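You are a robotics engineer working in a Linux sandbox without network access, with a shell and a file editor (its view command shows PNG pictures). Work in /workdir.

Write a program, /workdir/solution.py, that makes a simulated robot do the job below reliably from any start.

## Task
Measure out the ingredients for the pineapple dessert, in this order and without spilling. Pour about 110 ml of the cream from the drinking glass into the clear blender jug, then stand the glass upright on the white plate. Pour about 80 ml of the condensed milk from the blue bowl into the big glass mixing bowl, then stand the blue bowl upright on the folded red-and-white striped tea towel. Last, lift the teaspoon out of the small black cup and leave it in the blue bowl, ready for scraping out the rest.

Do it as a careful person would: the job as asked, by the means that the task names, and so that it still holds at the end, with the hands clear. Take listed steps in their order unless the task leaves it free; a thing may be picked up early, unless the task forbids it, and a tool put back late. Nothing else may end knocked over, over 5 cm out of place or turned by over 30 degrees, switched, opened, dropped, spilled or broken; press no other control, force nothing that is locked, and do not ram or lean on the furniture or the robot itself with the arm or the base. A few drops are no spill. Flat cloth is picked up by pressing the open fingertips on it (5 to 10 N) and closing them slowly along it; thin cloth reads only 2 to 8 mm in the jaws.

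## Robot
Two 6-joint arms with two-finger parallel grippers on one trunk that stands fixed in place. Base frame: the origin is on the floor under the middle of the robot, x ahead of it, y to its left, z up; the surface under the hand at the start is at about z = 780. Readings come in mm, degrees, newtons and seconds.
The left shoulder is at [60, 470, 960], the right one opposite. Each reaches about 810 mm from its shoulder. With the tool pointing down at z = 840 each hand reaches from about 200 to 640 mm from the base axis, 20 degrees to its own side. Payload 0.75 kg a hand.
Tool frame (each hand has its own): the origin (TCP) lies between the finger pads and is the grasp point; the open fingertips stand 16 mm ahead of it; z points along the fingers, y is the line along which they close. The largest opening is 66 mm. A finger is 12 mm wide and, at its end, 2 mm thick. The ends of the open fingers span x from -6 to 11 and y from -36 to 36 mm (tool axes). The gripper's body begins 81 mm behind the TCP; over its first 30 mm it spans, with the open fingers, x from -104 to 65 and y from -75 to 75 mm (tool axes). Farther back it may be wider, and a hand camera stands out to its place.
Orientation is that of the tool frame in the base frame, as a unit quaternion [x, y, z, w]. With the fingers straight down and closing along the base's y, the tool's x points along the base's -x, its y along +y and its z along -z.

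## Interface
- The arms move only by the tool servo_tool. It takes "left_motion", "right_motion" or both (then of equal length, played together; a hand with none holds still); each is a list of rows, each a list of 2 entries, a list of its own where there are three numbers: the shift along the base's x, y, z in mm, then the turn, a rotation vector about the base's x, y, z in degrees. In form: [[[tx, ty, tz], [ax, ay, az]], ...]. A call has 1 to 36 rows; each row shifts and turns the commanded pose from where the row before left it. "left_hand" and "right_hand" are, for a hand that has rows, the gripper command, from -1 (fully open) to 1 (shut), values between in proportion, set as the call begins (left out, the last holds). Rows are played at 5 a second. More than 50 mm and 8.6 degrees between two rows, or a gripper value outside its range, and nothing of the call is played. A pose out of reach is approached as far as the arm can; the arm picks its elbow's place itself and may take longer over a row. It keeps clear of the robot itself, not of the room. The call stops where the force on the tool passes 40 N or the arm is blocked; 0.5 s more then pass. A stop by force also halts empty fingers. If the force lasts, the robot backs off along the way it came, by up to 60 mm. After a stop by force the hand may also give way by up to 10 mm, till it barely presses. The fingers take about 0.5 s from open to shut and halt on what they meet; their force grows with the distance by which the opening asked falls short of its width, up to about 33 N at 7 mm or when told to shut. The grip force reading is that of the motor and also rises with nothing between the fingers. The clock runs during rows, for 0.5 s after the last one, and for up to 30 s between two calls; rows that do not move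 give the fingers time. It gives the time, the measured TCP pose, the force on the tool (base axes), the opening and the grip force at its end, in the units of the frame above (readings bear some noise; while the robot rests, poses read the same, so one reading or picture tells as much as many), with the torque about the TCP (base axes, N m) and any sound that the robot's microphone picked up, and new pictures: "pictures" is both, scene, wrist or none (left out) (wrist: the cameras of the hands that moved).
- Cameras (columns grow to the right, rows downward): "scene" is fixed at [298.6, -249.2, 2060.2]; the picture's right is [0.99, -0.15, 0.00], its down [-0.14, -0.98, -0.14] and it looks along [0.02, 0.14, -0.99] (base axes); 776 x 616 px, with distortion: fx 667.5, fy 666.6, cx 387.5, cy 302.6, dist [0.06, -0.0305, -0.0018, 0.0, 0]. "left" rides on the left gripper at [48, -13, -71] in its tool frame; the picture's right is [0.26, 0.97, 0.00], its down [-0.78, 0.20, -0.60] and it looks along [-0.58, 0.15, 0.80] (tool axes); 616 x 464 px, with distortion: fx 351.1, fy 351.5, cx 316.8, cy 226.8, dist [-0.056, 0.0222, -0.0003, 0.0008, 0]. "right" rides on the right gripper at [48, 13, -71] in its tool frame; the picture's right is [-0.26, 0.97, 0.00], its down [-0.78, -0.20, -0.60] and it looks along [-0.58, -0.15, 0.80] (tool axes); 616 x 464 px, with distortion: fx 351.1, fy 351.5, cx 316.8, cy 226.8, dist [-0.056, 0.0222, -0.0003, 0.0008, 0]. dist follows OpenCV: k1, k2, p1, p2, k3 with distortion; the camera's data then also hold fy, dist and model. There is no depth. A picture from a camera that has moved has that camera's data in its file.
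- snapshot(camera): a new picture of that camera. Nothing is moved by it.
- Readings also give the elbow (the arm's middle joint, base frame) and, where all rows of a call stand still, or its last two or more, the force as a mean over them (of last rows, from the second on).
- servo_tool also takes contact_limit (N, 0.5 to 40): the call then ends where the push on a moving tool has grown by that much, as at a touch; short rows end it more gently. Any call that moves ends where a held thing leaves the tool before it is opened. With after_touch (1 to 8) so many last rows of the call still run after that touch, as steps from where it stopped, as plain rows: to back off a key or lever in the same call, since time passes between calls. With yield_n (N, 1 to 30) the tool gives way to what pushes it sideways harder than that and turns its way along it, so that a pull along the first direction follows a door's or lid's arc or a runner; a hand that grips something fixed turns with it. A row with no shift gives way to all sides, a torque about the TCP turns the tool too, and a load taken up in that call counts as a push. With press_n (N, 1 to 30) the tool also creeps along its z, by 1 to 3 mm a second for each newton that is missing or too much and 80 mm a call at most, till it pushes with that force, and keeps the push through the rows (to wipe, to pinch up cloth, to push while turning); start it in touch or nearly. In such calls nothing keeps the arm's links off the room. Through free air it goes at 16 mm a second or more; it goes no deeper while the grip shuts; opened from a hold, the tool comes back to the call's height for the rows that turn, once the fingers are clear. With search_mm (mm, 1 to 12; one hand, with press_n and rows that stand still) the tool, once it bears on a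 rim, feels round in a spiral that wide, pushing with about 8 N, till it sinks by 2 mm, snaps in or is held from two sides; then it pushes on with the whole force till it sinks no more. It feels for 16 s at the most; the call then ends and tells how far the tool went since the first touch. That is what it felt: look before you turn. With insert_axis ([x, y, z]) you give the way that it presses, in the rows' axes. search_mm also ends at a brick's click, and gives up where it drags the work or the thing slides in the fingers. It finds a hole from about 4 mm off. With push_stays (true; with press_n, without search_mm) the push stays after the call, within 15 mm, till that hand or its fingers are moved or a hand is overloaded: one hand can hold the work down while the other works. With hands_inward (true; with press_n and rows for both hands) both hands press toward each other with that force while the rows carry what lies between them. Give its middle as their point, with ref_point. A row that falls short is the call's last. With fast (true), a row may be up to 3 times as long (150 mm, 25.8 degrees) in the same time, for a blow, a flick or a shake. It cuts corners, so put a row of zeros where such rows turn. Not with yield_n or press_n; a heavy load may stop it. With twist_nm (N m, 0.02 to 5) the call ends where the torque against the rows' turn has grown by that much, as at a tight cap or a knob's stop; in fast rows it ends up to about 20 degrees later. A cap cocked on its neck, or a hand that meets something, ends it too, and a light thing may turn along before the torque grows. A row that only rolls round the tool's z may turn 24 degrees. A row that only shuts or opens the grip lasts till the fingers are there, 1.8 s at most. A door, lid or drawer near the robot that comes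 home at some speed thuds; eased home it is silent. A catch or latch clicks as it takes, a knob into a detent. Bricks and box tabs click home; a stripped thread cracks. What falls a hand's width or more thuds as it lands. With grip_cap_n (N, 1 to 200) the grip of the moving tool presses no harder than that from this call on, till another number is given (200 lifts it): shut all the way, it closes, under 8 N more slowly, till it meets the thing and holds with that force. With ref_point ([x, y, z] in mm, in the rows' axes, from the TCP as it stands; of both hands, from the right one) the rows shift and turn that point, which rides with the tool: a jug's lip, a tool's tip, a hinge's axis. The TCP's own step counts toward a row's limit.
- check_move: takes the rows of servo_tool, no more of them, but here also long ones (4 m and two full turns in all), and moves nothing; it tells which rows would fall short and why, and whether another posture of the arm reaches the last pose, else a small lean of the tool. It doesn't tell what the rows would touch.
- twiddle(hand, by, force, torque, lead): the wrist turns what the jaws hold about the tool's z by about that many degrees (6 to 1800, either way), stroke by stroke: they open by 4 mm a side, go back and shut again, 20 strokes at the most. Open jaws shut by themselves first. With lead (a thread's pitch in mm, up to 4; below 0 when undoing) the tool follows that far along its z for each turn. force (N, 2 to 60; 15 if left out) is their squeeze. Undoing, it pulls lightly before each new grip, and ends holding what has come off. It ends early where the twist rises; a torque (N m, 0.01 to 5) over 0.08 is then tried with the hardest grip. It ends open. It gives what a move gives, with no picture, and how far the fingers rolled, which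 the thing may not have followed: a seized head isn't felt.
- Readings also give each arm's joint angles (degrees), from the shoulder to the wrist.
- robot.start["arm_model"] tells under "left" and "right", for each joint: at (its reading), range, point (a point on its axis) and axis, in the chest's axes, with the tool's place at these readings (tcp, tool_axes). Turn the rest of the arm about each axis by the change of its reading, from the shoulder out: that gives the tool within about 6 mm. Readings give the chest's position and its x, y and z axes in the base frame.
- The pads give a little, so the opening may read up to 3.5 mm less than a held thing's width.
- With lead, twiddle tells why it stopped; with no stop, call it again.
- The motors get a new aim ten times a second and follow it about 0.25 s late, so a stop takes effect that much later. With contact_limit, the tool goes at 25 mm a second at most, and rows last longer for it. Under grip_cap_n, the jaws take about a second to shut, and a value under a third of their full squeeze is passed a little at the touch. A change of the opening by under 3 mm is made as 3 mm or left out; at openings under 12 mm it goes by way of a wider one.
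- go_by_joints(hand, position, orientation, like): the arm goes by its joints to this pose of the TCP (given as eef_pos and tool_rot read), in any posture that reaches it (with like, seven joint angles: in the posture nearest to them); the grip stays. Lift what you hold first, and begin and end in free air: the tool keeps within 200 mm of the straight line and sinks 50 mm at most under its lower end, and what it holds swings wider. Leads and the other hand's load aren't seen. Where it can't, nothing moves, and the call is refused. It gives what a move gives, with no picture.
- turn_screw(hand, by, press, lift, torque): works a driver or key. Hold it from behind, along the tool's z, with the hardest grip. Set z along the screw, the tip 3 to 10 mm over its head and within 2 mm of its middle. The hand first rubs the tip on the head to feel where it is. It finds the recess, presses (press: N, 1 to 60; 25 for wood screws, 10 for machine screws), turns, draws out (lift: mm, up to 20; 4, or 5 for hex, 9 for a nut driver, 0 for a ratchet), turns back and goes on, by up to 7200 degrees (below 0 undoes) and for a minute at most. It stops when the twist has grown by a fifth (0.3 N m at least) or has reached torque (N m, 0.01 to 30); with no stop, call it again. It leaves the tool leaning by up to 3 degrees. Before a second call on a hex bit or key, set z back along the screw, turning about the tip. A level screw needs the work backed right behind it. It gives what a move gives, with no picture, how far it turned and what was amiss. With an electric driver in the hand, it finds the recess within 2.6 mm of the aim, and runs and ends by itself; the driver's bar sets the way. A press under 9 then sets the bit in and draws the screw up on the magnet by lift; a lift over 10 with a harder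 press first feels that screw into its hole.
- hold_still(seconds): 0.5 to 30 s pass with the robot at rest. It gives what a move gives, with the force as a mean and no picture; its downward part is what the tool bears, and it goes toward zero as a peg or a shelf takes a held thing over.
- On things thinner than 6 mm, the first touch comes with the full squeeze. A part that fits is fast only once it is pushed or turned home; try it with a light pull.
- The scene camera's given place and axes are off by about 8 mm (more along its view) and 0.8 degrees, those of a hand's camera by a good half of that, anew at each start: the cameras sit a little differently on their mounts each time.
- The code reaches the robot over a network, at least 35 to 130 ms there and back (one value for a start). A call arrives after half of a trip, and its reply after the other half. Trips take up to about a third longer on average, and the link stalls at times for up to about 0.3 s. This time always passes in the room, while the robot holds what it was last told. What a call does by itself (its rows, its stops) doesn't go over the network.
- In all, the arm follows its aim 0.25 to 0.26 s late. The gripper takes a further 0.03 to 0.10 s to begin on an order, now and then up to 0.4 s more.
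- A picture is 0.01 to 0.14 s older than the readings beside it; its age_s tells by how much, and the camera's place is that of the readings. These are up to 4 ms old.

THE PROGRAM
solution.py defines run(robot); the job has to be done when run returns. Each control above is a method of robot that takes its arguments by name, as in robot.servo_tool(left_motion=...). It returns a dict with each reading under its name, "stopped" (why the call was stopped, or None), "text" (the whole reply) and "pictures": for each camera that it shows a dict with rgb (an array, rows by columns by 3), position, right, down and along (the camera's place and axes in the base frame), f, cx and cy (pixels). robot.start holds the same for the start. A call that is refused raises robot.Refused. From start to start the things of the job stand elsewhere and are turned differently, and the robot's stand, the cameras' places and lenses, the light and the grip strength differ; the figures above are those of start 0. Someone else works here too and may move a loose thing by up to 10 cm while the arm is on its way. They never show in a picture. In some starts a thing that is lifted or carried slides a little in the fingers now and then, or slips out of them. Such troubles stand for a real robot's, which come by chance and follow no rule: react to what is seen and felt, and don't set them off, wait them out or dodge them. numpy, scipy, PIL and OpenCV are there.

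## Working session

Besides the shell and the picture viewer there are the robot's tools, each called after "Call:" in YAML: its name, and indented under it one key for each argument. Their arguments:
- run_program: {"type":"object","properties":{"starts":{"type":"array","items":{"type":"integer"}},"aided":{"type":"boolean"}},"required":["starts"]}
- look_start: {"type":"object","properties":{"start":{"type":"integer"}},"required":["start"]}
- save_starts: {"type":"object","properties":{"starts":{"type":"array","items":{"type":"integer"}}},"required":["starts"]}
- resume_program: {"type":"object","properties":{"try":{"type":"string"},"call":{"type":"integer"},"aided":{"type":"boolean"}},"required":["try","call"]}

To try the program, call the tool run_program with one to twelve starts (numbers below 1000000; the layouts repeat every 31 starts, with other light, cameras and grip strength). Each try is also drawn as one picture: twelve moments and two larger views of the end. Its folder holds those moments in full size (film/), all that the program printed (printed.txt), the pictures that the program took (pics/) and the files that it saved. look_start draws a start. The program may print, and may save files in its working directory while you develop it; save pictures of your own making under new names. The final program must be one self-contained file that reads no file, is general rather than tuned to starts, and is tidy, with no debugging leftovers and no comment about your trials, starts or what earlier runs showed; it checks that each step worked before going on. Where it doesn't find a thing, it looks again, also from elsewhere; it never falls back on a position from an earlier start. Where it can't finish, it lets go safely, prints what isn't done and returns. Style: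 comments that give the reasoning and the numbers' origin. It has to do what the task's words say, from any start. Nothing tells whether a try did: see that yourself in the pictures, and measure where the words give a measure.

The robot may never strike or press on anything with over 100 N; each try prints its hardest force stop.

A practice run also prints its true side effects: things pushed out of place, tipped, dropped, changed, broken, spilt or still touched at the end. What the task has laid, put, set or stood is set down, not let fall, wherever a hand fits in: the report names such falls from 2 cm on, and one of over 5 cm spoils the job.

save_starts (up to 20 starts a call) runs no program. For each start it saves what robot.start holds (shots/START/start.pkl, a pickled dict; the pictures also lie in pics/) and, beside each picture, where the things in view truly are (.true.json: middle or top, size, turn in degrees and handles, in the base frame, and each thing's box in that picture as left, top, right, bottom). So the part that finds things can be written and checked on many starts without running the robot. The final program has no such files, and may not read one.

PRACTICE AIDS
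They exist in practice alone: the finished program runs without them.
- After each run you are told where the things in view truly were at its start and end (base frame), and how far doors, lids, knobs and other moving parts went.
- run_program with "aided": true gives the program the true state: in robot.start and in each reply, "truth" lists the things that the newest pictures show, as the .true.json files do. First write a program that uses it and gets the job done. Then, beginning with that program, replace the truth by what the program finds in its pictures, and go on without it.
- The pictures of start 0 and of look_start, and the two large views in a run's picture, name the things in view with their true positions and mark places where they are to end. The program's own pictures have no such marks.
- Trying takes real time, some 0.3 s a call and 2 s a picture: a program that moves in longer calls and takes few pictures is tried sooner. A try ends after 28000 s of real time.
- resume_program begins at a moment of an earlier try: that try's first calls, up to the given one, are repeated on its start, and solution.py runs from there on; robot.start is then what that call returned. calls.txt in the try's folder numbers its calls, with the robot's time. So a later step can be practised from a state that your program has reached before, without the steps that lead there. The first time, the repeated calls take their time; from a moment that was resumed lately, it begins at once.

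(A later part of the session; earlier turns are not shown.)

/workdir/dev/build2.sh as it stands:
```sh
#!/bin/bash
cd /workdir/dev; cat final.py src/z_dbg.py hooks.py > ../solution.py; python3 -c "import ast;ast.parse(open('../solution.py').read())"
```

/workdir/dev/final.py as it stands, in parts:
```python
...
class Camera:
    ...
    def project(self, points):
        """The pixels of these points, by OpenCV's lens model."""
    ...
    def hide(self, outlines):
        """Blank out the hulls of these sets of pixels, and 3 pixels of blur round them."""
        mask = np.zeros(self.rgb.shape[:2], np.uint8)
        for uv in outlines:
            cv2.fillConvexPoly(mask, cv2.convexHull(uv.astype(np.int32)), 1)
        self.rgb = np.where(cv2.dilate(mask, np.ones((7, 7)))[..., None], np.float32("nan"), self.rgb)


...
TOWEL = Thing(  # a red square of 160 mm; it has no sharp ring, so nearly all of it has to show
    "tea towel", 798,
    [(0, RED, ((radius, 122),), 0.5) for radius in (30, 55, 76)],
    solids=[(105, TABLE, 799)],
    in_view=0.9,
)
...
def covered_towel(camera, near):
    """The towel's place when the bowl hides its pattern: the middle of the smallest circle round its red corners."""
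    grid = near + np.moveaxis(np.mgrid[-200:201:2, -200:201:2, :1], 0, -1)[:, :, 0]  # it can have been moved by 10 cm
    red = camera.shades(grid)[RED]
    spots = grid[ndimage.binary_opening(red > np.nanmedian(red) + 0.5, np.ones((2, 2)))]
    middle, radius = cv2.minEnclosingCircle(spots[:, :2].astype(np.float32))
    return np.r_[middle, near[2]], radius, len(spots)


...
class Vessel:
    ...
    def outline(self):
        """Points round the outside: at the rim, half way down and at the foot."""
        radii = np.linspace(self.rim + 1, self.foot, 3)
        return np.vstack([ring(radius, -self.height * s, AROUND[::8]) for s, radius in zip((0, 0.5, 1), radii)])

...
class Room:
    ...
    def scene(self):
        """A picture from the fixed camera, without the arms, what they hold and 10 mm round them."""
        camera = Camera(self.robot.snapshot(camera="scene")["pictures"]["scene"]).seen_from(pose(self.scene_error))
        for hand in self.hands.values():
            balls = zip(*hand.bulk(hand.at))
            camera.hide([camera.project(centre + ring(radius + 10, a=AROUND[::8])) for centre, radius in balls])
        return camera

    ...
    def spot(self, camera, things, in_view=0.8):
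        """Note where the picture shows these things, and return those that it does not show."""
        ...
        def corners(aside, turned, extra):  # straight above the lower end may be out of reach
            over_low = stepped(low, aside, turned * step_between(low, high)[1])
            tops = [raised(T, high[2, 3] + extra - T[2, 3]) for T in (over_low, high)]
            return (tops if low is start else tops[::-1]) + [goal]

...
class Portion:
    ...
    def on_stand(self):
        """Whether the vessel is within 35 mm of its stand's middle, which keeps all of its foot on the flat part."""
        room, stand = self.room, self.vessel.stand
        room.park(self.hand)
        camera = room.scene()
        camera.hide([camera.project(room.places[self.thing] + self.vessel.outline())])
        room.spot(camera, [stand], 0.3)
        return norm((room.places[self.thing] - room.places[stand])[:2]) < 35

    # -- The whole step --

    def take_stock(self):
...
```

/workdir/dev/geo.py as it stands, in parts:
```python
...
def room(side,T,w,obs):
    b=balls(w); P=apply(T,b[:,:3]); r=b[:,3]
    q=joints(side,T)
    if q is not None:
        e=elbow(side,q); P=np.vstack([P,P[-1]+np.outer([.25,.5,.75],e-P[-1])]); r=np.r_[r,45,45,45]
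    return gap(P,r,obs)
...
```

```bash
cd /workdir/dev; cat > e3.py <<'E'
s=open('final.py').read()
def rep(a,b):
    global s
    assert s.count(a)==1,(a,s.count(a)); s=s.replace(a,b)
rep('''    """The towel's place when the bowl hides its pattern: the middle of the smallest circle round its red corners."""
''','''    """The towel's place when the bowl hides its pattern: the middle of the smallest circle round its red corners.

    Unless that circle spans the towel's diagonal, too few corners show, and it counts as still lying at near.
    """
''')
rep('''    return np.r_[middle, near[2]], radius, len(spots)
''','''    return np.r_[middle, near[2]] if 90 < radius < 120 else near
''')
rep('''        camera = room.scene()
        camera.hide([camera.project(room.places[self.thing] + self.vessel.outline())])
        room.spot(camera, [stand], 0.3)
''','''        camera = room.scene()
        if stand is TOWEL:
            room.places[stand] = covered_towel(camera, room.places[stand])
        else:
            camera.hide([camera.project(room.places[self.thing] + self.vessel.outline())])
            room.spot(camera, [stand], 0.3)
''')
open('final.py','w').write(s)
E
python3 e3.py; awk 'length>120' final.py; python3 -m pyflakes final.py 2>&1 | head; ./build2.sh
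```

```text
python3.13: No module named pyflakes
```

Call:
run_program:
  starts: [109,85,105,110,111,112,113,114,115,116,117,118]

```text
start 109: the program ran to its end; ended at 647 s after 187 calls; force stops 0; side effects: cream glass tipped; spilled 152 ml or g; something was spilt; picture: runs/032_start109/film.png
truly, at the start (base frame, mm): drinking glass middle [621.0, -324.0, 826.0], turned 146.0 degrees; blender jug middle [387.0, -109.0, 891.0], turned 168.0 degrees; side plate middle [356.0, -378.0, 790.0], turned -3.0 degrees; blue bowl middle [510.0, 110.0, 811.0], turned -90.0 degrees; glass mixing bowl middle [510.0, 310.0, 830.0], turned -90.0 degrees; folded tea towel middle [340.0, 100.0, 788.0], turned -90.0 degrees; teaspoon middle [642.0, 124.0, 834.0], turned -75.0 degrees; filler cap middle [370.0, 700.0, 801.0], turned -90.0 degrees; blender lid middle [370.0, 700.0, 792.0], turned -90.0 degrees
truly, at the end (base frame, mm): drinking glass middle [628.0, -262.0, 817.0], turned 83.0 degrees; blender jug middle [387.0, -109.0, 891.0], turned 168.0 degrees; side plate middle [356.0, -378.0, 790.0], turned -3.0 degrees; blue bowl middle [510.0, 110.0, 811.0], turned -90.0 degrees; glass mixing bowl middle [510.0, 310.0, 830.0], turned -90.0 degrees; folded tea towel middle [340.0, 100.0, 788.0], turned -90.0 degrees; teaspoon middle [642.0, 124.0, 834.0], turned -75.0 degrees; filler cap middle [370.0, 700.0, 801.0], turned -90.0 degrees; blender lid middle [370.0, 700.0, 792.0], turned -90.0 degrees; kitchen scale tare button middle [554.0, 715.0, 799.0], slid to -0.0 (shut 0.0, open 2.0)
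truly, parts that move: kitchen scale tare button slides from 0 (shut) to 2 (open) mm: -0 at the start, -0 to -0 on the way, -0 at the end; blender speed dial turns from 0 (shut) to 135 (open) degrees: 0 at the start, 0 to 0 on the way, 0 at the end; jug safety pin slides from 0 (shut) to 5 (open) mm: -0 at the start, -0 to -0 on the way, -0 at the end
up [ 20.6   5.  -53.2] share 0.03 0.00 333.01
#131 spot drinking glass [ 625.6 -330.1  872. ] 0.31 inspect
#131 best grip the drinking glass 48.00 -20
#134 standing p [-90.5 -14.8 218.8] ax [ 21.2   5.8 -52.9] lev 0.00 up [ 21.2   5.8 -52.9] share 0.03 0.00 333.01
#137 spot drinking glass [ 624.9 -330.3  872. ] 0.32 inspect
#137 best grip the drinking glass 48.00 -20
#140 standing p [-20.4 -25.7 184.5] ax [ 21.    5.2 -53. ] lev 0.00 up [ 21.    5.2 -53. ] share 0.11 0.00 333.01
#143 spot drinking glass [ 624.9 -329.8  872. ] 0.32 inspect
Trying again: cannot read the level in the drinking glass.
#146 spot drinking glass [ 625.4 -330.4  872. ] 0.31 recover
#146 best grip the drinking glass 48.00 -20
#149 standing p [-58.2 -18.2 187.4] ax [ 20.7   5.  -53.2] lev 0.00 up [ 20.7   5.  -53.2] share 0.02 0.00 333.01
#152 spot drinking glass [ 625.7 -330.6  872. ] 0.32 inspect
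#152 best grip the drinking glass 48.00 -20
#155 standing p [-106.4   21.5  223.5] ax [ 20.7   5.2 -53.2] lev 0.00 up [ 20.7   5.2 -53.2] share 0.04 0.00 333.01
#158 spot drinking glass [ 625.1 -330.4  872. ] 0.32 inspect
#158 best grip the drinking glass 48.00 -20
#161 standing p [-20.8 -22.7 187.1] ax [ 20.7   5.  -53.2] lev 0.00 up [ 20.7   5.  -53.2] share 0.10 0.00 333.01
#164 spot drinking glass [ 625.4 -330.4  872. ] 0.31 inspect
Trying again: cannot read the level in the drinking glass.
#167 spot drinking glass [ 625.1 -330.3  872. ] 0.32 recover
#167 best grip the drinking glass 48.00 -20
#170 standing p [-60.8  -6.  186.1] ax [ 20.7   5.2 -53.2] lev 0.00 up [ 20.7   5.2 -53.2] share 0.03 0.00 333.01
#173 spot drinking glass [ 625.1 -330.3  872. ] 0.32 inspect
#173 best grip the drinking glass 48.00 -20
#176 standing p [-86.1 -15.9 202.1] ax [ 20.9   5.4 -53.1] lev 0.00 up [ 20.9   5.4 -53.1] share 0.03 0.00 333.01
#179 spot drinking glass [ 625.4 -330.4  872. ] 0.32 inspect
#179 best grip the drinking glass 48.00 -20
#182 standing p [-22.2 -23.2 188.4] ax [ 20.8   4.9 -53.2] lev 0.00 up [ 20.8   4.9 -53.2] share 0.10 0.00 333.01
#185 spot drinking glass [ 624.8 -330.3  872. ] 0.33 inspect
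Trying again: cannot read the level in the drinking glass.
Stopped: too many attempts with the drinking glass.
#188 spot drinking glass [ 624.8 -330.5  872. ] 0.31 recover
Not done: pouring the cream into the jug and standing the glass on the plate.
Not done: pouring the condensed milk into the mixing bowl and standing the blue bowl on the towel.
Not done: leaving the teaspoon in the blue bowl.

start 85: the program ran to its end; ended at 1040 s after 381 calls; force stops 0; side effects: none; picture: runs/032_start85/film.png
truly, at the start (base frame, mm): drinking glass middle [498.0, -270.0, 826.0], turned -90.0 degrees; blender jug middle [430.0, -60.0, 891.0], turned -90.0 degrees; side plate middle [303.0, -293.0, 790.0], turned 88.0 degrees; blue bowl middle [460.0, 110.0, 811.0], turned -90.0 degrees; glass mixing bowl middle [460.0, 310.0, 830.0], turned -90.0 degrees; folded tea towel middle [290.0, 100.0, 788.0], turned -90.0 degrees; teaspoon middle [592.0, 124.0, 834.0], turned -75.0 degrees; filler cap middle [320.0, 700.0, 801.0], turned -90.0 degrees; blender lid middle [320.0, 700.0, 792.0], turned -90.0 degrees
truly, at the end (base frame, mm): drinking glass middle [306.0, -285.0, 832.0], turned -53.0 degrees; blender jug middle [430.0, -60.0, 891.0], turned -90.0 degrees; side plate middle [303.0, -293.0, 790.0], turned 88.0 degrees; blue bowl middle [282.0, 98.0, 827.0], turned -98.0 degrees; glass mixing bowl middle [460.0, 310.0, 830.0], turned -90.0 degrees; folded tea towel middle [290.0, 100.0, 788.0], turned -90.0 degrees; teaspoon middle [313.0, 124.0, 843.0], turned -137.0 degrees; blender lid middle [320.0, 700.0, 792.0], turned -90.0 degrees; whisk middle [610.0, 635.0, 807.0], turned 2.0 degrees
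truly, parts that move: blender speed dial turns from 0 (shut) to 135 (open) degrees: 0 at the start, 0 to 0 on the way, 0 at the end; jug safety pin slides from 0 (shut) to 5 (open) mm: -0 at the start, -0 to -0 on the way, -0 at the end
48.00 -35
#289 before 19.39 lead -4.82
#300 held p [-4.  59.1 11.2] ax [ 30.1  19.3 -44.8] lev 30.06 up [ 30.5  20.4 -44. ] share 0.98 1.00 173.22 21.56
#300 stage 31.74 poured 16.79 short 2.59 lead -4.38
#301 spot blender jug [ 434.8  -74.3 1001. ] 0.58 hover
#301 spot white plate [ 312.4 -288.7  800. ] 0.96 hover
#301 spot mixing bowl [555.2 299.2 881. ] 0.33 hover
#301 spot mixing bowl [462.1 312.8 881. ] 0.71 hover
#301 spot tea towel [287.8 101.9 798. ] 0.65 hover
#301 spot black cup [605.4  97.7 836. ] 0.83 hover
#301 spot saucepan [759.2 129.9 878. ] 1.00 hover
#301 best set down the blue bowl 26.29 -55
#305 spot tea towel [376.8  24.1 798. ] 0.08 hover
#305 best uncover the tea towel 23.25 [ 95.  164.5  70. ]
#309 spot tea towel [287.5 101.9 798. ] 0.65 survey
#313 held p [-4.  58.9 10.8] ax [ 29.8  19.5 -44.9] lev 29.83 up [ 29.9  19.9 -44.7] share 1.00 1.00 175.26 22.07
#328 best grip the blue bowl 29.12 -55
#330 standing p [-56.   19.1 194.6] ax [ 30.8  18.6 -44.6] lev 0.00 up [ 30.8  18.6 -44.6] share 1.00 0.00 516.35
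#332 standing p [-34.8   9.6 148.5] ax [ 30.4  19.  -44.7] lev 29.78 up [ 30.4  19.  -44.7] share 1.00 0.97 175.74
#334 standing p [-37.8   9.8 142.4] ax [ 31.   19.6 -44. ] lev 29.83 up [ 31.   19.6 -44. ] share 1.00 0.96 175.28
#334 RESULT blue bowl 77.41 76.26
Poured 76 ml from the blue bowl.
#339 spot black cup [604.   98.7 836. ] 0.92 survey
#340 spot saucepan [759.5 129.6 878. ] 1.00 find
#340 spot mixing bowl [444.9 378.1 881. ] 0.30 find
#340 spot mixing bowl [463.1 311.8 881. ] 0.99 find
#340 spot blender jug [ 434.8  -74.3 1001. ] 0.58 find
#341 spoon 1.00 [582.7 178.  881. ] [-10.6  42.6  36.8]
#341 best grip the teaspoon 20.45 
#344 spoon 1.00 [579.7 182.5 881. ] [-4.6 43.7 36.8]
#348 spoon 1.00 [576.5 180.5 879.8] [-7.5 43.2 36.8]
#351 spoon 1.00 [578.3 176.7 875.2] [-7.1 43.3 36.8]
#356 spoon 1.00 [581.9 176.5 876.1] [-4.2 43.7 36.8]
#359 spoon 1.00 [581.3 175.7 877.5] [-4.3 43.7 36.8]
#362 best lay down the teaspoon 39.35 [40 36]
#367 standing p [ 24.   11.3 129.2] ax [ 24.6  -9.2 -50.9] lev 0.00 up [ 24.6  -9.2 -50.9] share 0.95 0.00 516.35
#369 standing p [45.2  0.1 93.1] ax [ 24.4  -9.3 -51. ] lev 0.00 up [ 24.4  -9.3 -51. ] share 0.96 0.00 516.35
#371 standing p [58.2 -3.3 66.2] ax [ 24.   -9.2 -51.2] lev 0.00 up [ 24.   -9.2 -51.2] share 0.95 0.00 516.35
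#377 best grip the blue bowl 21.84 -55
#380 standing p [-24.8  26.1 132.2] ax [ 31.2  18.  -44.6] lev 0.00 up [ 31.2  18.  -44.6] share 0.98 0.00 516.35
Done.

start 105: the program ran to its end; ended at 781 s after 290 calls; force stops 0; side effects: none; picture: runs/032_start105/film.png
truly, at the start (base frame, mm): drinking glass middle [500.0, -315.0, 826.0], turned 57.0 degrees; blender jug middle [430.0, -60.0, 891.0], turned -90.0 degrees; side plate middle [305.0, -316.0, 790.0], turned -105.0 degrees; blue bowl middle [460.0, 110.0, 811.0], turned -90.0 degrees; glass mixing bowl middle [345.0, 349.0, 830.0], turned 93.0 degrees; folded tea towel middle [290.0, 100.0, 788.0], turned -90.0 degrees; teaspoon middle [592.0, 124.0, 834.0], turned -75.0 degrees; filler cap middle [320.0, 700.0, 801.0], turned -90.0 degrees; blender lid middle [320.0, 700.0, 792.0], turned -90.0 degrees
truly, at the end (base frame, mm): drinking glass middle [311.0, -314.0, 832.0], turned 85.0 degrees; blender jug middle [430.0, -60.0, 891.0], turned -90.0 degrees; side plate middle [305.0, -316.0, 790.0], turned -105.0 degrees; blue bowl middle [292.0, 103.0, 827.0], turned -107.0 degrees; glass mixing bowl middle [345.0, 349.0, 830.0], turned 92.0 degrees; folded tea towel middle [290.0, 100.0, 788.0], turned -90.0 degrees; teaspoon middle [322.0, 113.0, 841.0], turned -164.0 degrees; filler cap middle [320.0, 700.0, 801.0], turned -90.0 degrees; blender lid middle [320.0, 700.0, 792.0], turned -90.0 degrees; kitchen scale tare button middle [504.0, 715.0, 799.0], slid to -0.0 (shut 0.0, open 2.0); whisk middle [610.0, 635.0, 807.0], turned 2.0 degrees
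truly, parts that move: kitchen scale tare button slides from 0 (shut) to 2 (open) mm: -0 at the start, -0 to -0 on the way, -0 at the end; blender speed dial turns from 0 (shut) to 135 (open) degrees: 0 at the start, 0 to 0 on the way, 0 at the end
red 19.55 short -2.30 lead -2.95
#204 spot blender jug [ 430.1  -89.8 1001. ] 0.58 hover
#204 spot white plate [ 307.8 -323.   800. ] 0.98 hover
#204 spot mixing bowl [429.3 328.  881. ] 0.36 hover
#204 spot mixing bowl [345.6 336.7 881. ] 0.72 hover
#204 spot tea towel [283.5  88.4 798. ] 0.64 hover
#204 spot black cup [599.1  84.9 836. ] 0.85 hover
#204 spot saucepan [753.8 114.4 878. ] 0.99 hover
#204 best set down the blue bowl 26.19 -60
#208 spot tea towel [246.5  17.5 798. ] 0.10 hover
#208 best uncover the tea towel 23.25 [ 95.  164.5  70. ]
#212 spot tea towel [283.2  88.4 798. ] 0.64 survey
#216 held p [-4.6 59.   9.9] ax [ 29.8  19.  -45.1] lev 30.58 up [ 31.   19.  -44.3] share 0.93 1.00 168.47 21.90
#231 best grip the blue bowl 29.46 -60
#233 standing p [-47.3  31.6 187.2] ax [ 32.4  16.8 -44.2] lev 0.00 up [ 32.4  16.8 -44.2] share 1.00 0.00 516.35
#236 standing p [-40.6  10.9 145.4] ax [ 31.4  19.  -44. ] lev 30.89 up [ 31.4  19.  -44. ] share 1.00 1.00 165.59
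#238 standing p [-39.8  16.2 140.4] ax [ 31.8  18.6 -43.9] lev 30.92 up [ 31.8  18.6 -43.9] share 1.00 1.00 165.38
#238 RESULT blue bowl 82.30 83.14
Poured 83 ml from the blue bowl.
#243 spot black cup [597.4  85.5 836. ] 0.87 survey
#244 spot saucepan [754.1 114.7 878. ] 1.00 find
#244 spot mixing bowl [336.8 421.7 881. ] 0.26 find
#244 spot mixing bowl [345.6 337.1 881. ] 0.98 find
#244 spot blender jug [ 429.6  -89.8 1001. ] 0.58 find
#245 spoon 0.99 [578.1 164.8 881. ] [-10.6  42.6  36.8]
#245 best grip the teaspoon 35.43 
#248 spoon 0.99 [579.6 181.3 881. ] [-10.6  42.6  36.8]
#251 spoon 0.98 [573.5 174.2 874.1] [-16.1  40.8  36.8]
#254 spoon 1.00 [576.1 169.5 863.3] [-7.3 43.3 36.8]
#257 spoon 1.00 [571.7 168.9 867. ] [-9.8 42.8 36.8]
#262 spoon 1.00 [575.3 170.9 872.4] [-7.  43.3 36.8]
#265 spoon 1.00 [572.7 170.7 871.9] [-9.5 42.9 36.8]
#267 best lay down the teaspoon 34.16 [20 28]
#273 standing p [-20.7   7.  129.9] ax [ 41.1  -0.6 -39.9] lev 0.00 up [ 41.1  -0.6 -39.9] share 0.80 0.00 516.35
#276 standing p [  2.8  -2.7 125.1] ax [ 41.2  -0.2 -39.9] lev 0.00 up [ 41.2  -0.2 -39.9] share 0.95 0.00 516.35
#278 standing p [30.2 -1.  99.7] ax [ 41.    0.2 -40. ] lev 0.00 up [ 41.    0.2 -40. ] share 0.98 0.00 516.35
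#280 standing p [46.3  1.  83.2] ax [ 41.4  -2.7 -39.5] lev 0.00 up [ 41.4  -2.7 -39.5] share 0.82 0.00 516.35
#285 best grip the blue bowl 6.18 -55
#289 standing p [-34.4  30.6 125.5] ax [ 30.5  19.1 -44.6] lev 0.00 up [ 30.5  19.1 -44.6] share 0.98 0.00 516.35
Done.

start 110: the program ran to its end; ended at 765 s after 275 calls; force stops 0; side effects: none; picture: runs/032_start110/film.png
truly, at the start (base frame, mm): drinking glass middle [500.0, -396.0, 826.0], turned 37.0 degrees; blender jug middle [400.0, -118.0, 891.0], turned -174.0 degrees; side plate middle [322.0, -404.0, 790.0], turned -94.0 degrees; blue bowl middle [460.0, 110.0, 811.0], turned -90.0 degrees; glass mixing bowl middle [493.0, 341.0, 830.0], turned 83.0 degrees; folded tea towel middle [290.0, 100.0, 788.0], turned -90.0 degrees; teaspoon middle [592.0, 124.0, 834.0], turned -75.0 degrees; filler cap middle [320.0, 700.0, 801.0], turned -90.0 degrees; blender lid middle [320.0, 700.0, 792.0], turned -90.0 degrees
truly, at the end (base frame, mm): drinking glass middle [314.0, -404.0, 832.0], turned 69.0 degrees; blender jug middle [400.0, -118.0, 891.0], turned -174.0 degrees; side plate middle [322.0, -404.0, 790.0], turned -94.0 degrees; blue bowl middle [286.0, 95.0, 827.0], turned -99.0 degrees; glass mixing bowl middle [493.0, 341.0, 830.0], turned 83.0 degrees; folded tea towel middle [290.0, 100.0, 788.0], turned -90.0 degrees; teaspoon middle [318.0, 115.0, 842.0], turned -167.0 degrees; filler cap middle [320.0, 700.0, 801.0], turned -90.0 degrees; blender lid middle [320.0, 700.0, 792.0], turned -90.0 degrees
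truly, parts that move: blender speed dial turns from 0 (shut) to 135 (open) degrees: 0 at the start, 0 to 0 on the way, 0 at the end; pulse button slides from 0 (shut) to 3 (open) mm: -0 at the start, -0 to -0 on the way, -0 at the end
p [-3.1 59.1 11.2] ax [ 30.2  18.9 -44.9] lev 30.23 up [ 29.8  20.  -44.7] share 0.97 1.00 171.63 21.67
#196 stage 28.42 poured 7.65 short 2.39 lead -0.90
#197 spot blender jug [ 375.4 -122.3 1001. ] 0.65 hover
#197 spot white plate [ 317.2 -416.8  800. ] 0.95 hover
#197 spot mixing bowl [492.2 343.6 881. ] 0.38 hover
#197 spot mixing bowl [488.6 344.7 881. ] 0.77 hover
#197 spot tea towel [279.6  99.6 798. ] 0.68 hover
#197 spot black cup [595.3  97.1 836. ] 0.82 hover
#197 spot saucepan [755.8 127.4 878. ] 0.92 hover
#197 best set down the blue bowl 26.03 -60
#201 spot tea towel [303.5   9.1 798. ] 0.12 hover
#201 best uncover the tea towel 23.67 [  0. 190.   0.]
#203 spot tea towel [279.7 102.2 798. ] 0.68 survey
#208 held p [-3.  59.  10.8] ax [ 29.9  18.9 -45.1] lev 30.13 up [ 30.3  19.  -44.8] share 0.94 1.00 172.52 21.94
#224 best grip the blue bowl 25.54 -60
#226 standing p [-49.1  27.3 193.6] ax [ 31.4  18.4 -44.3] lev 0.00 up [ 31.4  18.4 -44.3] share 0.98 0.00 516.35
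#229 standing p [-32.1  11.4 146.4] ax [ 31.   20.3 -43.7] lev 29.98 up [ 31.   20.3 -43.7] share 1.00 0.98 173.89
#231 standing p [-31.3  16.5 142.7] ax [ 31.1  19.3 -44.1] lev 29.99 up [ 31.1  19.3 -44.1] share 1.00 0.97 173.86
#231 RESULT blue bowl 77.61 76.49
Poured 76 ml from the blue bowl.
#236 spot black cup [595.6  97.1 836. ] 0.92 survey
#237 spot saucepan [755.8 127.4 878. ] 0.91 find
#237 spot mixing bowl [489.8 342.3 881. ] 0.37 find
#237 spot mixing bowl [485.6 345.7 881. ] 0.98 find
#237 spot blender jug [ 375.4 -122.3 1001. ] 0.64 find
#238 spoon 1.00 [574.3 180.5 881. ] [-10.6  42.6  36.8]
#238 best grip the teaspoon 30.88 
#241 spoon 1.00 [578.8 168.5 881. ] [-4.6 43.7 36.8]
#244 spoon 1.00 [578.6 169.8 891.2] [-3.4 43.8 36.8]
#247 spoon 1.00 [579.4 169.  891.4] [-3.7 43.7 36.8]
#249 spoon 1.00 [580.5 170.  889.8] [-3.8 43.7 36.8]
#251 spoon 1.00 [577.3 176.2 886.7] [-6.8 43.4 36.8]
#253 spoon 1.00 [581.  175.2 883.6] [-3.8 43.7 36.8]
#256 best lay down the teaspoon 48.00 [20 28]
#261 standing p [ 31.2   9.5 114.6] ax [ 22.5 -15.9 -50.3] lev 0.00 up [ 22.5 -15.9 -50.3] share 1.00 0.00 516.35
#263 standing p [49.1  3.8 84.4] ax [ 22.3 -15.5 -50.5] lev 0.00 up [ 22.3 -15.5 -50.5] share 1.00 0.00 516.35
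#265 standing p [62.  -5.7 58.4] ax [ 22.4 -15.5 -50.4] lev 0.00 up [ 22.4 -15.5 -50.4] share 1.00 0.00 516.35
#271 best grip the blue bowl 34.82 -60
#274 standing p [-31.9  15.5 139.5] ax [ 31.3  17.8 -44.5] lev 0.00 up [ 31.3  17.8 -44.5] share 0.98 0.00 516.35
Done.

start 111: the program ran to its end; ended at 782 s after 292 calls; force stops 0; side effects: none; picture: runs/032_start111/film.png
truly, at the start (base frame, mm): drinking glass middle [490.0, -409.0, 826.0], turned 166.0 degrees; blender jug middle [396.0, -89.0, 891.0], turned -1.0 degrees; side plate middle [294.0, -323.0, 790.0], turned 16.0 degrees; blue bowl middle [460.0, 110.0, 811.0], turned -90.0 degrees; glass mixing bowl middle [522.0, 336.0, 830.0], turned -89.0 degrees; folded tea towel middle [290.0, 100.0, 788.0], turned -90.0 degrees; teaspoon middle [592.0, 124.0, 834.0], turned -75.0 degrees; filler cap middle [320.0, 700.0, 801.0], turned -90.0 degrees; blender lid middle [320.0, 700.0, 792.0], turned -90.0 degrees
truly, at the end (base frame, mm): drinking glass middle [297.0, -325.0, 832.0], turned -158.0 degrees; blender jug middle [396.0, -89.0, 891.0], turned -1.0 degrees; side plate middle [294.0, -323.0, 790.0], turned 16.0 degrees; blue bowl middle [294.0, 94.0, 827.0], turned -90.0 degrees; glass mixing bowl middle [522.0, 336.0, 830.0], turned -89.0 degrees; folded tea towel middle [290.0, 100.0, 788.0], turned -90.0 degrees; teaspoon middle [303.0, 133.0, 843.0], turned -99.0 degrees; filler cap middle [320.0, 700.0, 801.0], turned -90.0 degrees; blender lid middle [320.0, 700.0, 792.0], turned -90.0 degrees; kitchen scale tare button middle [504.0, 715.0, 799.0], slid to -0.0 (shut 0.0, open 2.0); whisk middle [610.0, 635.0, 807.0], turned 2.0 degrees
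truly, parts that move: kitchen scale tare button slides from 0 (shut) to 2 (open) mm: -0 at the start, -0 to -0 on the way, -0 at the end; blender speed dial turns from 0 (shut) to 135 (open) degrees: 0 at the start, 0 to 0 on the way, 0 at the end; jug safety pin slides from 0 (shut) to 5 (open) mm: -0 at the start, -0 to -0 on the way, -0 at the end; pulse button slides from 0 (shut) to 3 (open) mm: -0 at the start, -0 to -0 on the way, -0 at the end
81. ] 1.00 has_moved
#200 best tilt the blue bowl 48.00 -25
#200 before 18.29 lead -3.20
#211 held p [-4.2 59.  12.1] ax [ 29.   20.5 -45. ] lev 30.15 up [ 28.9  21.9 -44.4] share 1.00 1.00 172.33 22.05
#211 stage 30.32 poured 15.94 short 2.35 lead -2.87
#212 spot blender jug [ 411.7  -88.1 1001. ] 0.66 hover
#212 spot white plate [ 295.8 -321.8  800. ] 0.96 hover
#212 spot mixing bowl [572.1 339.8 881. ] 0.35 hover
#212 spot mixing bowl [516.5 334.4 881. ] 0.85 hover
#212 spot tea towel [290.3  98.9 798. ] 0.64 hover
#212 spot black cup [593.9  95.8 836. ] 0.81 hover
#212 spot saucepan [750.8 125.3 878. ] 0.78 hover
#212 best set down the blue bowl 26.29 -50
#216 spot tea towel [339.6  99.4 798. ] 0.24 hover
#216 best uncover the tea towel 24.78 [-121.2   70.    70. ]
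#221 spot tea towel [289.4  98.2 798. ] 0.63 survey
#225 held p [-3.8 59.  11.7] ax [ 28.8  20.1 -45.2] lev 29.97 up [ 28.6  21.  -45. ] share 1.00 1.00 174.01 22.18
#242 best grip the blue bowl 25.24 -55
#244 standing p [-50.1  22.6 192. ] ax [ 30.7  18.4 -44.7] lev 0.00 up [ 30.7  18.4 -44.7] share 1.00 0.00 516.35
#247 standing p [-32.3   5.9 142.6] ax [ 31.1  19.6 -44. ] lev 29.86 up [ 31.1  19.6 -44. ] share 1.00 0.97 175.06
#249 standing p [-32.    7.1 140.7] ax [ 31.1  19.4 -44. ] lev 29.85 up [ 31.1  19.4 -44. ] share 1.00 0.99 175.15
#249 RESULT blue bowl 77.65 76.27
Poured 76 ml from the blue bowl.
#254 spot black cup [594.2  94.9 836. ] 0.89 survey
#255 spot saucepan [750.8 125.3 878. ] 0.78 find
#255 spot mixing bowl [640.2 449.1 881. ] 0.32 find
#255 spot mixing bowl [516.8 333.9 881. ] 1.00 find
#255 spot blender jug [ 411.7  -88.6 1001. ] 0.66 find
#256 spoon 0.87 [571.5 176.7 881. ] [-13.6  41.7  36.8]
#256 best grip the teaspoon 28.26 
#259 spoon 1.00 [577.5 178.2 881. ] [-7.6 43.2 36.8]
#262 spoon 1.00 [579.1 176.6 884.2] [-7.6 43.2 36.8]
#267 spoon 1.00 [578.2 177.8 882.8] [-7.6 43.2 36.8]
#271 spoon 1.00 [579.9 175.2 882.3] [-7.5 43.2 36.8]
#274 best lay down the teaspoon 47.23 [80 28]
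#278 standing p [ 19.6  -3.8 120.3] ax [ 32.   -0.  -47.5] lev 0.00 up [ 32.   -0.  -47.5] share 0.94 0.00 516.35
#280 standing p [44.8  0.1 90.5] ax [ 31.7   0.2 -47.7] lev 0.00 up [ 31.7   0.2 -47.7] share 0.96 0.00 516.35
#282 standing p [61.2  1.9 67.2] ax [ 31.2   0.1 -48.1] lev 0.00 up [ 31.2   0.1 -48.1] share 0.96 0.00 516.35
#288 best grip the blue bowl 23.55 -55
#291 standing p [-30.2  12.5 141.5] ax [ 30.6  19.  -44.5] lev 0.00 up [ 30.6  19.  -44.5] share 0.98 0.00 516.35
Done.

start 112: the program ran to its end; ended at 791 s after 288 calls; force stops 0; side effects: none; picture: runs/032_start112/film.png
truly, at the start (base frame, mm): drinking glass middle [556.0, -378.0, 826.0], turned 120.0 degrees; blender jug middle [368.0, -121.0, 891.0], turned -165.0 degrees; side plate middle [290.0, -365.0, 790.0], turned 18.0 degrees; blue bowl middle [460.0, 110.0, 811.0], turned -90.0 degrees; glass mixing bowl middle [460.0, 310.0, 830.0], turned -90.0 degrees; folded tea towel middle [290.0, 100.0, 788.0], turned -90.0 degrees; teaspoon middle [592.0, 124.0, 834.0], turned -75.0 degrees; filler cap middle [320.0, 700.0, 801.0], turned -90.0 degrees; blender lid middle [320.0, 700.0, 792.0], turned -90.0 degrees
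truly, at the end (base frame, mm): drinking glass middle [288.0, -373.0, 832.0], turned 169.0 degrees; blender jug middle [368.0, -121.0, 891.0], turned -165.0 degrees; side plate middle [290.0, -365.0, 790.0], turned 18.0 degrees; blue bowl middle [293.0, 91.0, 827.0], turned -110.0 degrees; glass mixing bowl middle [460.0, 310.0, 830.0], turned -90.0 degrees; folded tea towel middle [290.0, 100.0, 788.0], turned -90.0 degrees; teaspoon middle [327.0, 97.0, 842.0], turned -174.0 degrees; filler cap middle [320.0, 700.0, 801.0], turned -90.0 degrees; blender lid middle [320.0, 700.0, 792.0], turned -90.0 degrees; whisk middle [610.0, 635.0, 807.0], turned 2.0 degrees
truly, parts that move: blender speed dial turns from 0 (shut) to 135 (open) degrees: 0 at the start, 0 to 0 on the way, 0 at the end; jug safety pin slides from 0 (shut) to 5 (open) mm: -0 at the start, -0 to -0 on the way, -0 at the end; pulse button slides from 0 (shut) to 3 (open) mm: -0 at the start, -0 to -0 on the way, -0 at the end
4.  59.  10.5] ax [ 30.2  19.4 -44.7] lev 29.90 up [ 30.1  19.6 -44.6] share 1.00 1.00 174.63 22.18
#204 stage 27.39 poured 10.58 short 5.51 lead -0.16
#205 spot blender jug [ 341.9 -134.6 1001. ] 0.70 hover
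#205 spot white plate [ 283.2 -382.1  800. ] 0.93 hover
#205 spot mixing bowl [449.5 301.6 881. ] 0.40 hover
#205 spot mixing bowl [446.  301.1 881. ] 0.73 hover
#205 spot tea towel [272.   88.1 798. ] 0.66 hover
#205 spot black cup [588.8  86.2 836. ] 0.80 hover
#205 spot saucepan [744.4 116.9 878. ] 0.98 hover
#205 best set down the blue bowl 25.82 -65
#209 spot tea towel [257.7 -25.5 798. ] 0.15 hover
#209 best uncover the tea towel 23.25 [ 95.  164.5  70. ]
#213 spot tea towel [271.6  88.4 798. ] 0.67 survey
#217 held p [-4.  58.8 10.1] ax [ 29.9  19.7 -44.7] lev 29.88 up [ 30.6  20.1 -44. ] share 0.98 1.00 174.81 22.67
#235 best grip the blue bowl 22.04 -65
#237 standing p [-44.1  31.3 184.4] ax [ 31.2  17.5 -44.7] lev 0.00 up [ 31.2  17.5 -44.7] share 0.98 0.00 516.35
#240 standing p [-32.5   7.1 140.2] ax [ 30.8  20.  -44. ] lev 29.83 up [ 30.8  20.  -44. ] share 1.00 1.00 175.32
#242 standing p [-32.8   8.7 137.8] ax [ 30.9  19.9 -43.9] lev 29.84 up [ 30.9  19.9 -43.9] share 1.00 1.00 175.21
#242 RESULT blue bowl 74.49 74.17
Poured 74 ml from the blue bowl.
#247 spot black cup [588.4  86.3 836. ] 0.91 survey
#248 spot saucepan [744.4 116.9 878. ] 0.98 find
#248 spot mixing bowl [449.7 297.3 881. ] 0.37 find
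#248 spot mixing bowl [446.4 299.2 881. ] 1.00 find
#248 spot blender jug [ 341.9 -134.6 1001. ] 0.71 find
#249 spoon 1.00 [567.1 165.6 881. ] [-10.6  42.6  36.8]
#249 best grip the teaspoon 23.26 
#252 spoon 1.00 [583.6 167.1 881. ] [-7.6 43.2 36.8]
#254 spoon 1.00 [579.8 164.6 894.3] [-9.5 42.8 36.8]
#258 spoon 1.00 [583.2 163.3 894.4] [-6.  43.5 36.8]
#261 spoon 1.00 [581.2 167.8 891.4] [-5.8 43.5 36.8]
#266 spoon 1.00 [580.9 167.4 887.5] [-5.7 43.5 36.8]
#268 spoon 1.00 [580.4 169.6 887.9] [-5.7 43.5 36.8]
#270 best lay down the teaspoon 43.52 [10 32]
#274 standing p [ 26.9  -1.  114.9] ax [ 20.9  -5.9 -53. ] lev 0.00 up [ 20.9  -5.9 -53. ] share 0.96 0.00 516.35
#276 standing p [48.   4.6 86.2] ax [ 21.7  -4.8 -52.8] lev 0.00 up [ 21.7  -4.8 -52.8] share 0.96 0.00 516.35
#279 standing p [61.3  0.5 61.5] ax [ 21.9  -4.5 -52.7] lev 0.00 up [ 21.9  -4.5 -52.7] share 0.98 0.00 516.35
#284 best grip the blue bowl 28.66 -60
#287 standing p [-40.7   3.  135.6] ax [ 30.6  19.  -44.6] lev 0.00 up [ 30.6  19.  -44.6] share 0.98 0.00 516.35
Done.

start 113: the program ran to its end; ended at 712 s after 275 calls; force stops 0; side effects: none; picture: runs/032_start113/film.png
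truly, at the start (base frame, mm): drinking glass middle [559.0, -351.0, 826.0], turned 142.0 degrees; blender jug middle [430.0, -60.0, 891.0], turned -90.0 degrees; side plate middle [304.0, -392.0, 790.0], turned 126.0 degrees; blue bowl middle [460.0, 110.0, 811.0], turned -90.0 degrees; glass mixing bowl middle [449.0, 336.0, 830.0], turned -174.0 degrees; folded tea towel middle [290.0, 100.0, 788.0], turned -90.0 degrees; teaspoon middle [592.0, 124.0, 834.0], turned -75.0 degrees; filler cap middle [320.0, 700.0, 801.0], turned -90.0 degrees; blender lid middle [320.0, 700.0, 792.0], turned -90.0 degrees
truly, at the end (base frame, mm): drinking glass middle [304.0, -393.0, 832.0], turned 165.0 degrees; blender jug middle [430.0, -60.0, 891.0], turned -90.0 degrees; side plate middle [304.0, -392.0, 790.0], turned 126.0 degrees; blue bowl middle [285.0, 105.0, 827.0], turned -94.0 degrees; glass mixing bowl middle [449.0, 336.0, 830.0], turned -174.0 degrees; folded tea towel middle [290.0, 100.0, 788.0], turned -90.0 degrees; teaspoon middle [308.0, 129.0, 841.0], turned -134.0 degrees; filler cap middle [320.0, 700.0, 801.0], turned -90.0 degrees; blender lid middle [320.0, 700.0, 792.0], turned -90.0 degrees; kitchen scale tare button middle [504.0, 715.0, 799.0], slid to -0.0 (shut 0.0, open 2.0); whisk middle [610.0, 635.0, 807.0], turned 2.0 degrees
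truly, parts that move: kitchen scale tare button slides from 0 (shut) to 2 (open) mm: -0 at the start, -0 to -0 on the way, -0 at the end; blender speed dial turns from 0 (shut) to 135 (open) degrees: 0 at the start, 0 to 0 on the way, 0 at the end; jug safety pin slides from 0 (shut) to 5 (open) mm: -0 at the start, -0 to -0 on the way, -0 at the end; pulse button slides from 0 (shut) to 3 (open) mm: -0 at the start, -0 to -0 on the way, -0 at the end
 ] 1.00 has_moved
#186 best tilt the blue bowl 48.00 -35
#186 before 17.71 lead -2.05
#198 held p [-4.1 59.2 10.9] ax [ 30.8  17.8 -44.9] lev 29.87 up [ 31.2  18.1 -44.5] share 0.97 1.00 174.90 20.17
#198 stage 29.20 poured 13.64 short 4.06 lead -2.00
#199 spot blender jug [ 428.  -74. 1001.] 0.68 hover
#199 spot white plate [ 303.4 -385.1  800. ] 0.98 hover
#199 spot mixing bowl [461.3 336.  881. ] 0.34 hover
#199 spot mixing bowl [449.2 343.5 881. ] 0.85 hover
#199 spot tea towel [289.  108.2 798. ] 0.66 hover
#199 spot black cup [598.1 101.4 836. ] 0.84 hover
#199 spot saucepan [755.2 131.2 878. ] 0.77 hover
#199 best set down the blue bowl 26.29 -55
#203 spot tea towel [342.4 108.5 798. ] 0.24 hover
#203 best uncover the tea towel 24.78 [-121.2   70.    70. ]
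#208 spot tea towel [288.8 107.7 798. ] 0.66 survey
#212 held p [-4.1 58.9  9.7] ax [ 30.8  18.2 -44.7] lev 29.73 up [ 30.6  17.9 -45. ] share 0.97 1.00 176.20 21.35
#228 best grip the blue bowl 27.21 -55
#230 standing p [-50.9  21.2 187.5] ax [ 31.7  17.3 -44.5] lev 0.00 up [ 31.7  17.3 -44.5] share 1.00 0.00 516.35
#233 standing p [-39.5  11.8 144.6] ax [ 30.8  19.4 -44.2] lev 29.72 up [ 30.8  19.4 -44.2] share 1.00 0.97 176.29
#235 standing p [-39.7  10.7 143. ] ax [ 31.   19.5 -44.1] lev 29.72 up [ 31.   19.5 -44.1] share 1.00 0.98 176.26
#235 RESULT blue bowl 75.94 75.25
Poured 75 ml from the blue bowl.
#240 spot black cup [597.8 102.1 836. ] 0.94 survey
#241 spot saucepan [754.7 131.2 878. ] 0.77 find
#241 spot mixing bowl [502.3 347.8 881. ] 0.30 find
#241 spot mixing bowl [448.2 344.5 881. ] 1.00 find
#241 spot blender jug [ 426.7  -72.7 1001. ] 0.68 find
#242 spoon 1.00 [580.  182.6 881. ] [-7.6 43.2 36.8]
#242 best grip the teaspoon 28.73 
#245 spoon 1.00 [580.  175.1 881. ] [-10.6  42.6  36.8]
#248 spoon 1.00 [579.2 174.1 885.2] [-11.   42.5  36.8]
#251 spoon 1.00 [578.  173.7 883.8] [-11.   42.5  36.8]
#253 spoon 1.00 [580.2 174.1 882.6] [-7.9 43.2 36.8]
#256 best lay down the teaspoon 39.64 [50 36]
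#261 standing p [ 35.8   6.8 128.2] ax [ 20.8 -15.3 -51.1] lev 0.00 up [ 20.8 -15.3 -51.1] share 0.94 0.00 516.35
#263 standing p [45.6  6.2 96. ] ax [ 21.2 -15.5 -50.9] lev 0.00 up [ 21.2 -15.5 -50.9] share 0.94 0.00 516.35
#265 standing p [55.  -3.7 68.3] ax [ 21.  -15.7 -51. ] lev 0.00 up [ 21.  -15.7 -51. ] share 0.95 0.00 516.35
#271 best grip the blue bowl 26.76 -55
#274 standing p [-26.6  10.3 138.2] ax [ 31.2  18.1 -44.5] lev 0.00 up [ 31.2  18.1 -44.5] share 0.99 0.00 516.35
Done.

start 114: the program ran to its end; ended at 926 s after 336 calls; force stops 0; side effects: none; picture: runs/032_start114/film.png
truly, at the start (base frame, mm): drinking glass middle [587.0, -301.0, 826.0], turned 136.0 degrees; blender jug middle [430.0, -60.0, 891.0], turned -90.0 degrees; side plate middle [311.0, -364.0, 790.0], turned 99.0 degrees; blue bowl middle [460.0, 110.0, 811.0], turned -90.0 degrees; glass mixing bowl middle [460.0, 310.0, 830.0], turned -90.0 degrees; folded tea towel middle [290.0, 100.0, 788.0], turned -90.0 degrees; teaspoon middle [592.0, 124.0, 834.0], turned -75.0 degrees; filler cap middle [320.0, 700.0, 801.0], turned -90.0 degrees; blender lid middle [320.0, 700.0, 792.0], turned -90.0 degrees
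truly, at the end (base frame, mm): drinking glass middle [314.0, -371.0, 832.0], turned 167.0 degrees; blender jug middle [430.0, -60.0, 891.0], turned -90.0 degrees; side plate middle [311.0, -364.0, 790.0], turned 99.0 degrees; blue bowl middle [288.0, 91.0, 827.0], turned -110.0 degrees; glass mixing bowl middle [460.0, 310.0, 830.0], turned -90.0 degrees; folded tea towel middle [290.0, 100.0, 788.0], turned -90.0 degrees; teaspoon middle [566.0, 145.0, 787.0], turned 81.0 degrees; blender lid middle [320.0, 700.0, 792.0], turned -90.0 degrees; whisk middle [610.0, 635.0, 807.0], turned 2.0 degrees
truly, parts that move: kitchen scale tare button slides from 0 (shut) to 2 (open) mm: -0 at the start, -0 to -0 on the way, -0 at the end; jug safety pin slides from 0 (shut) to 5 (open) mm: -0 at the start, -0 to -0 on the way, -0 at the end; blender speed dial turns from 0 (shut) to 135 (open) degrees: 0 at the start, 0 to 0 on the way, 0 at the end; pulse button slides from 0 (shut) to 3 (open) mm: -0 at the start, -0 to -0 on the way, -0 at the end
20.6  36.8]
#295 spoon 0.91 [717.7 206.3 782.6] [23.2 52.2 -4. ]
Trying again: no free way to grip the teaspoon.
#297 best grip the blue bowl 24.01 -60
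#300 standing p [-43.5  10.4 148.4] ax [ 31.7  18.2 -44.2] lev 0.00 up [ 31.7  18.2 -44.2] share 1.00 0.00 516.35
#303 spot black cup [597.7  94.2 836. ] 0.88 survey
#304 spot saucepan [753.9 125.2 878. ] 0.55 find
#304 spot mixing bowl [400.1 344.6 881. ] 0.27 find
#304 spot mixing bowl [454.3 309.4 881. ] 1.00 find
#304 spot blender jug [ 430.3  -82.5 1001. ] 0.56 find
#305 spoon 0.14 [542.7 135.4 881. ] [-33.6  28.2  36.8]
#305 spoon 0.94 [557.5  97.4 782.6] [-11.9 -55.9  -4. ]
Trying again: no free way to grip the teaspoon.
#307 best grip the blue bowl 23.75 -60
#310 standing p [-44.5  10.4 147.5] ax [ 31.8  18.  -44.1] lev 0.00 up [ 31.8  18.  -44.1] share 1.00 0.00 516.35
#313 spot black cup [597.7  94.2 836. ] 0.88 survey
#314 spot saucepan [754.3 124.4 878. ] 0.55 find
#314 spot mixing bowl [455.3 310.4 881. ] 0.28 find
#314 spot mixing bowl [454.3 309.4 881. ] 1.00 find
#314 spot blender jug [ 429.5  -82.1 1001. ] 0.58 find
#315 spoon 0.22 [526.9  71.8 881. ] [-40.1 -17.9  36.8]
#315 spoon 0.94 [557.5  97.4 782.6] [-11.9 -55.9  -4. ]
Trying again: no free way to grip the teaspoon.
#317 best grip the blue bowl 23.81 -60
#320 standing p [-43.8  12.  146.6] ax [ 31.7  18.  -44.2] lev 0.00 up [ 31.7  18.  -44.2] share 1.00 0.00 516.35
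#323 spot black cup [597.7  94.2 836. ] 0.88 survey
#324 spot saucepan [753.9 125.2 878. ] 0.54 find
#324 spot mixing bowl [467.5 265.2 881. ] 0.29 find
#324 spot mixing bowl [454.2 309.2 881. ] 1.00 find
#324 spot blender jug [ 430.   -82.1 1001. ] 0.57 find
#325 spoon 0.16 [526.9  70.9 881. ] [-41.2 -15.   36.8]
#325 spoon 0.91 [554.5  88.4 782.6] [-11.9 -55.9  -4. ]
Trying again: no free way to grip the teaspoon.
#327 best grip the blue bowl 24.05 -60
#330 standing p [-42.4  11.5 147.3] ax [ 31.7  17.9 -44.2] lev 0.00 up [ 31.7  17.9 -44.2] share 1.00 0.00 516.35
#333 spot black cup [597.7  94.2 836. ] 0.87 survey
#334 spot saucepan [754.3 124.4 878. ] 0.55 find
#334 spot mixing bowl [399.2 339.1 881. ] 0.28 find
#334 spot mixing bowl [454.3 309.4 881. ] 1.00 find
#334 spot blender jug [ 429.7  -81.8 1001. ] 0.57 find
#335 spoon 0.14 [527.1  76.2 881. ] [-42.2 -12.1  36.8]
#335 spoon 0.93 [557.5  97.4 782.6] [-11.9 -55.9  -4. ]
Trying again: no free way to grip the teaspoon.
Stopped: too many attempts with the teaspoon.
Not done: leaving the teaspoon in the blue bowl.

start 115: the program ran to its end; ended at 701 s after 272 calls; force stops 0; side effects: none; picture: runs/032_start115/film.png
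truly, at the start (base frame, mm): drinking glass middle [526.0, -337.0, 826.0], turned 93.0 degrees; blender jug middle [430.0, -60.0, 891.0], turned -90.0 degrees; side plate middle [321.0, -327.0, 790.0], turned 79.0 degrees; blue bowl middle [460.0, 110.0, 811.0], turned -90.0 degrees; glass mixing bowl middle [459.0, 334.0, 830.0], turned 175.0 degrees; folded tea towel middle [290.0, 100.0, 788.0], turned -90.0 degrees; teaspoon middle [592.0, 124.0, 834.0], turned -75.0 degrees; filler cap middle [320.0, 700.0, 801.0], turned -90.0 degrees; blender lid middle [320.0, 700.0, 792.0], turned -90.0 degrees
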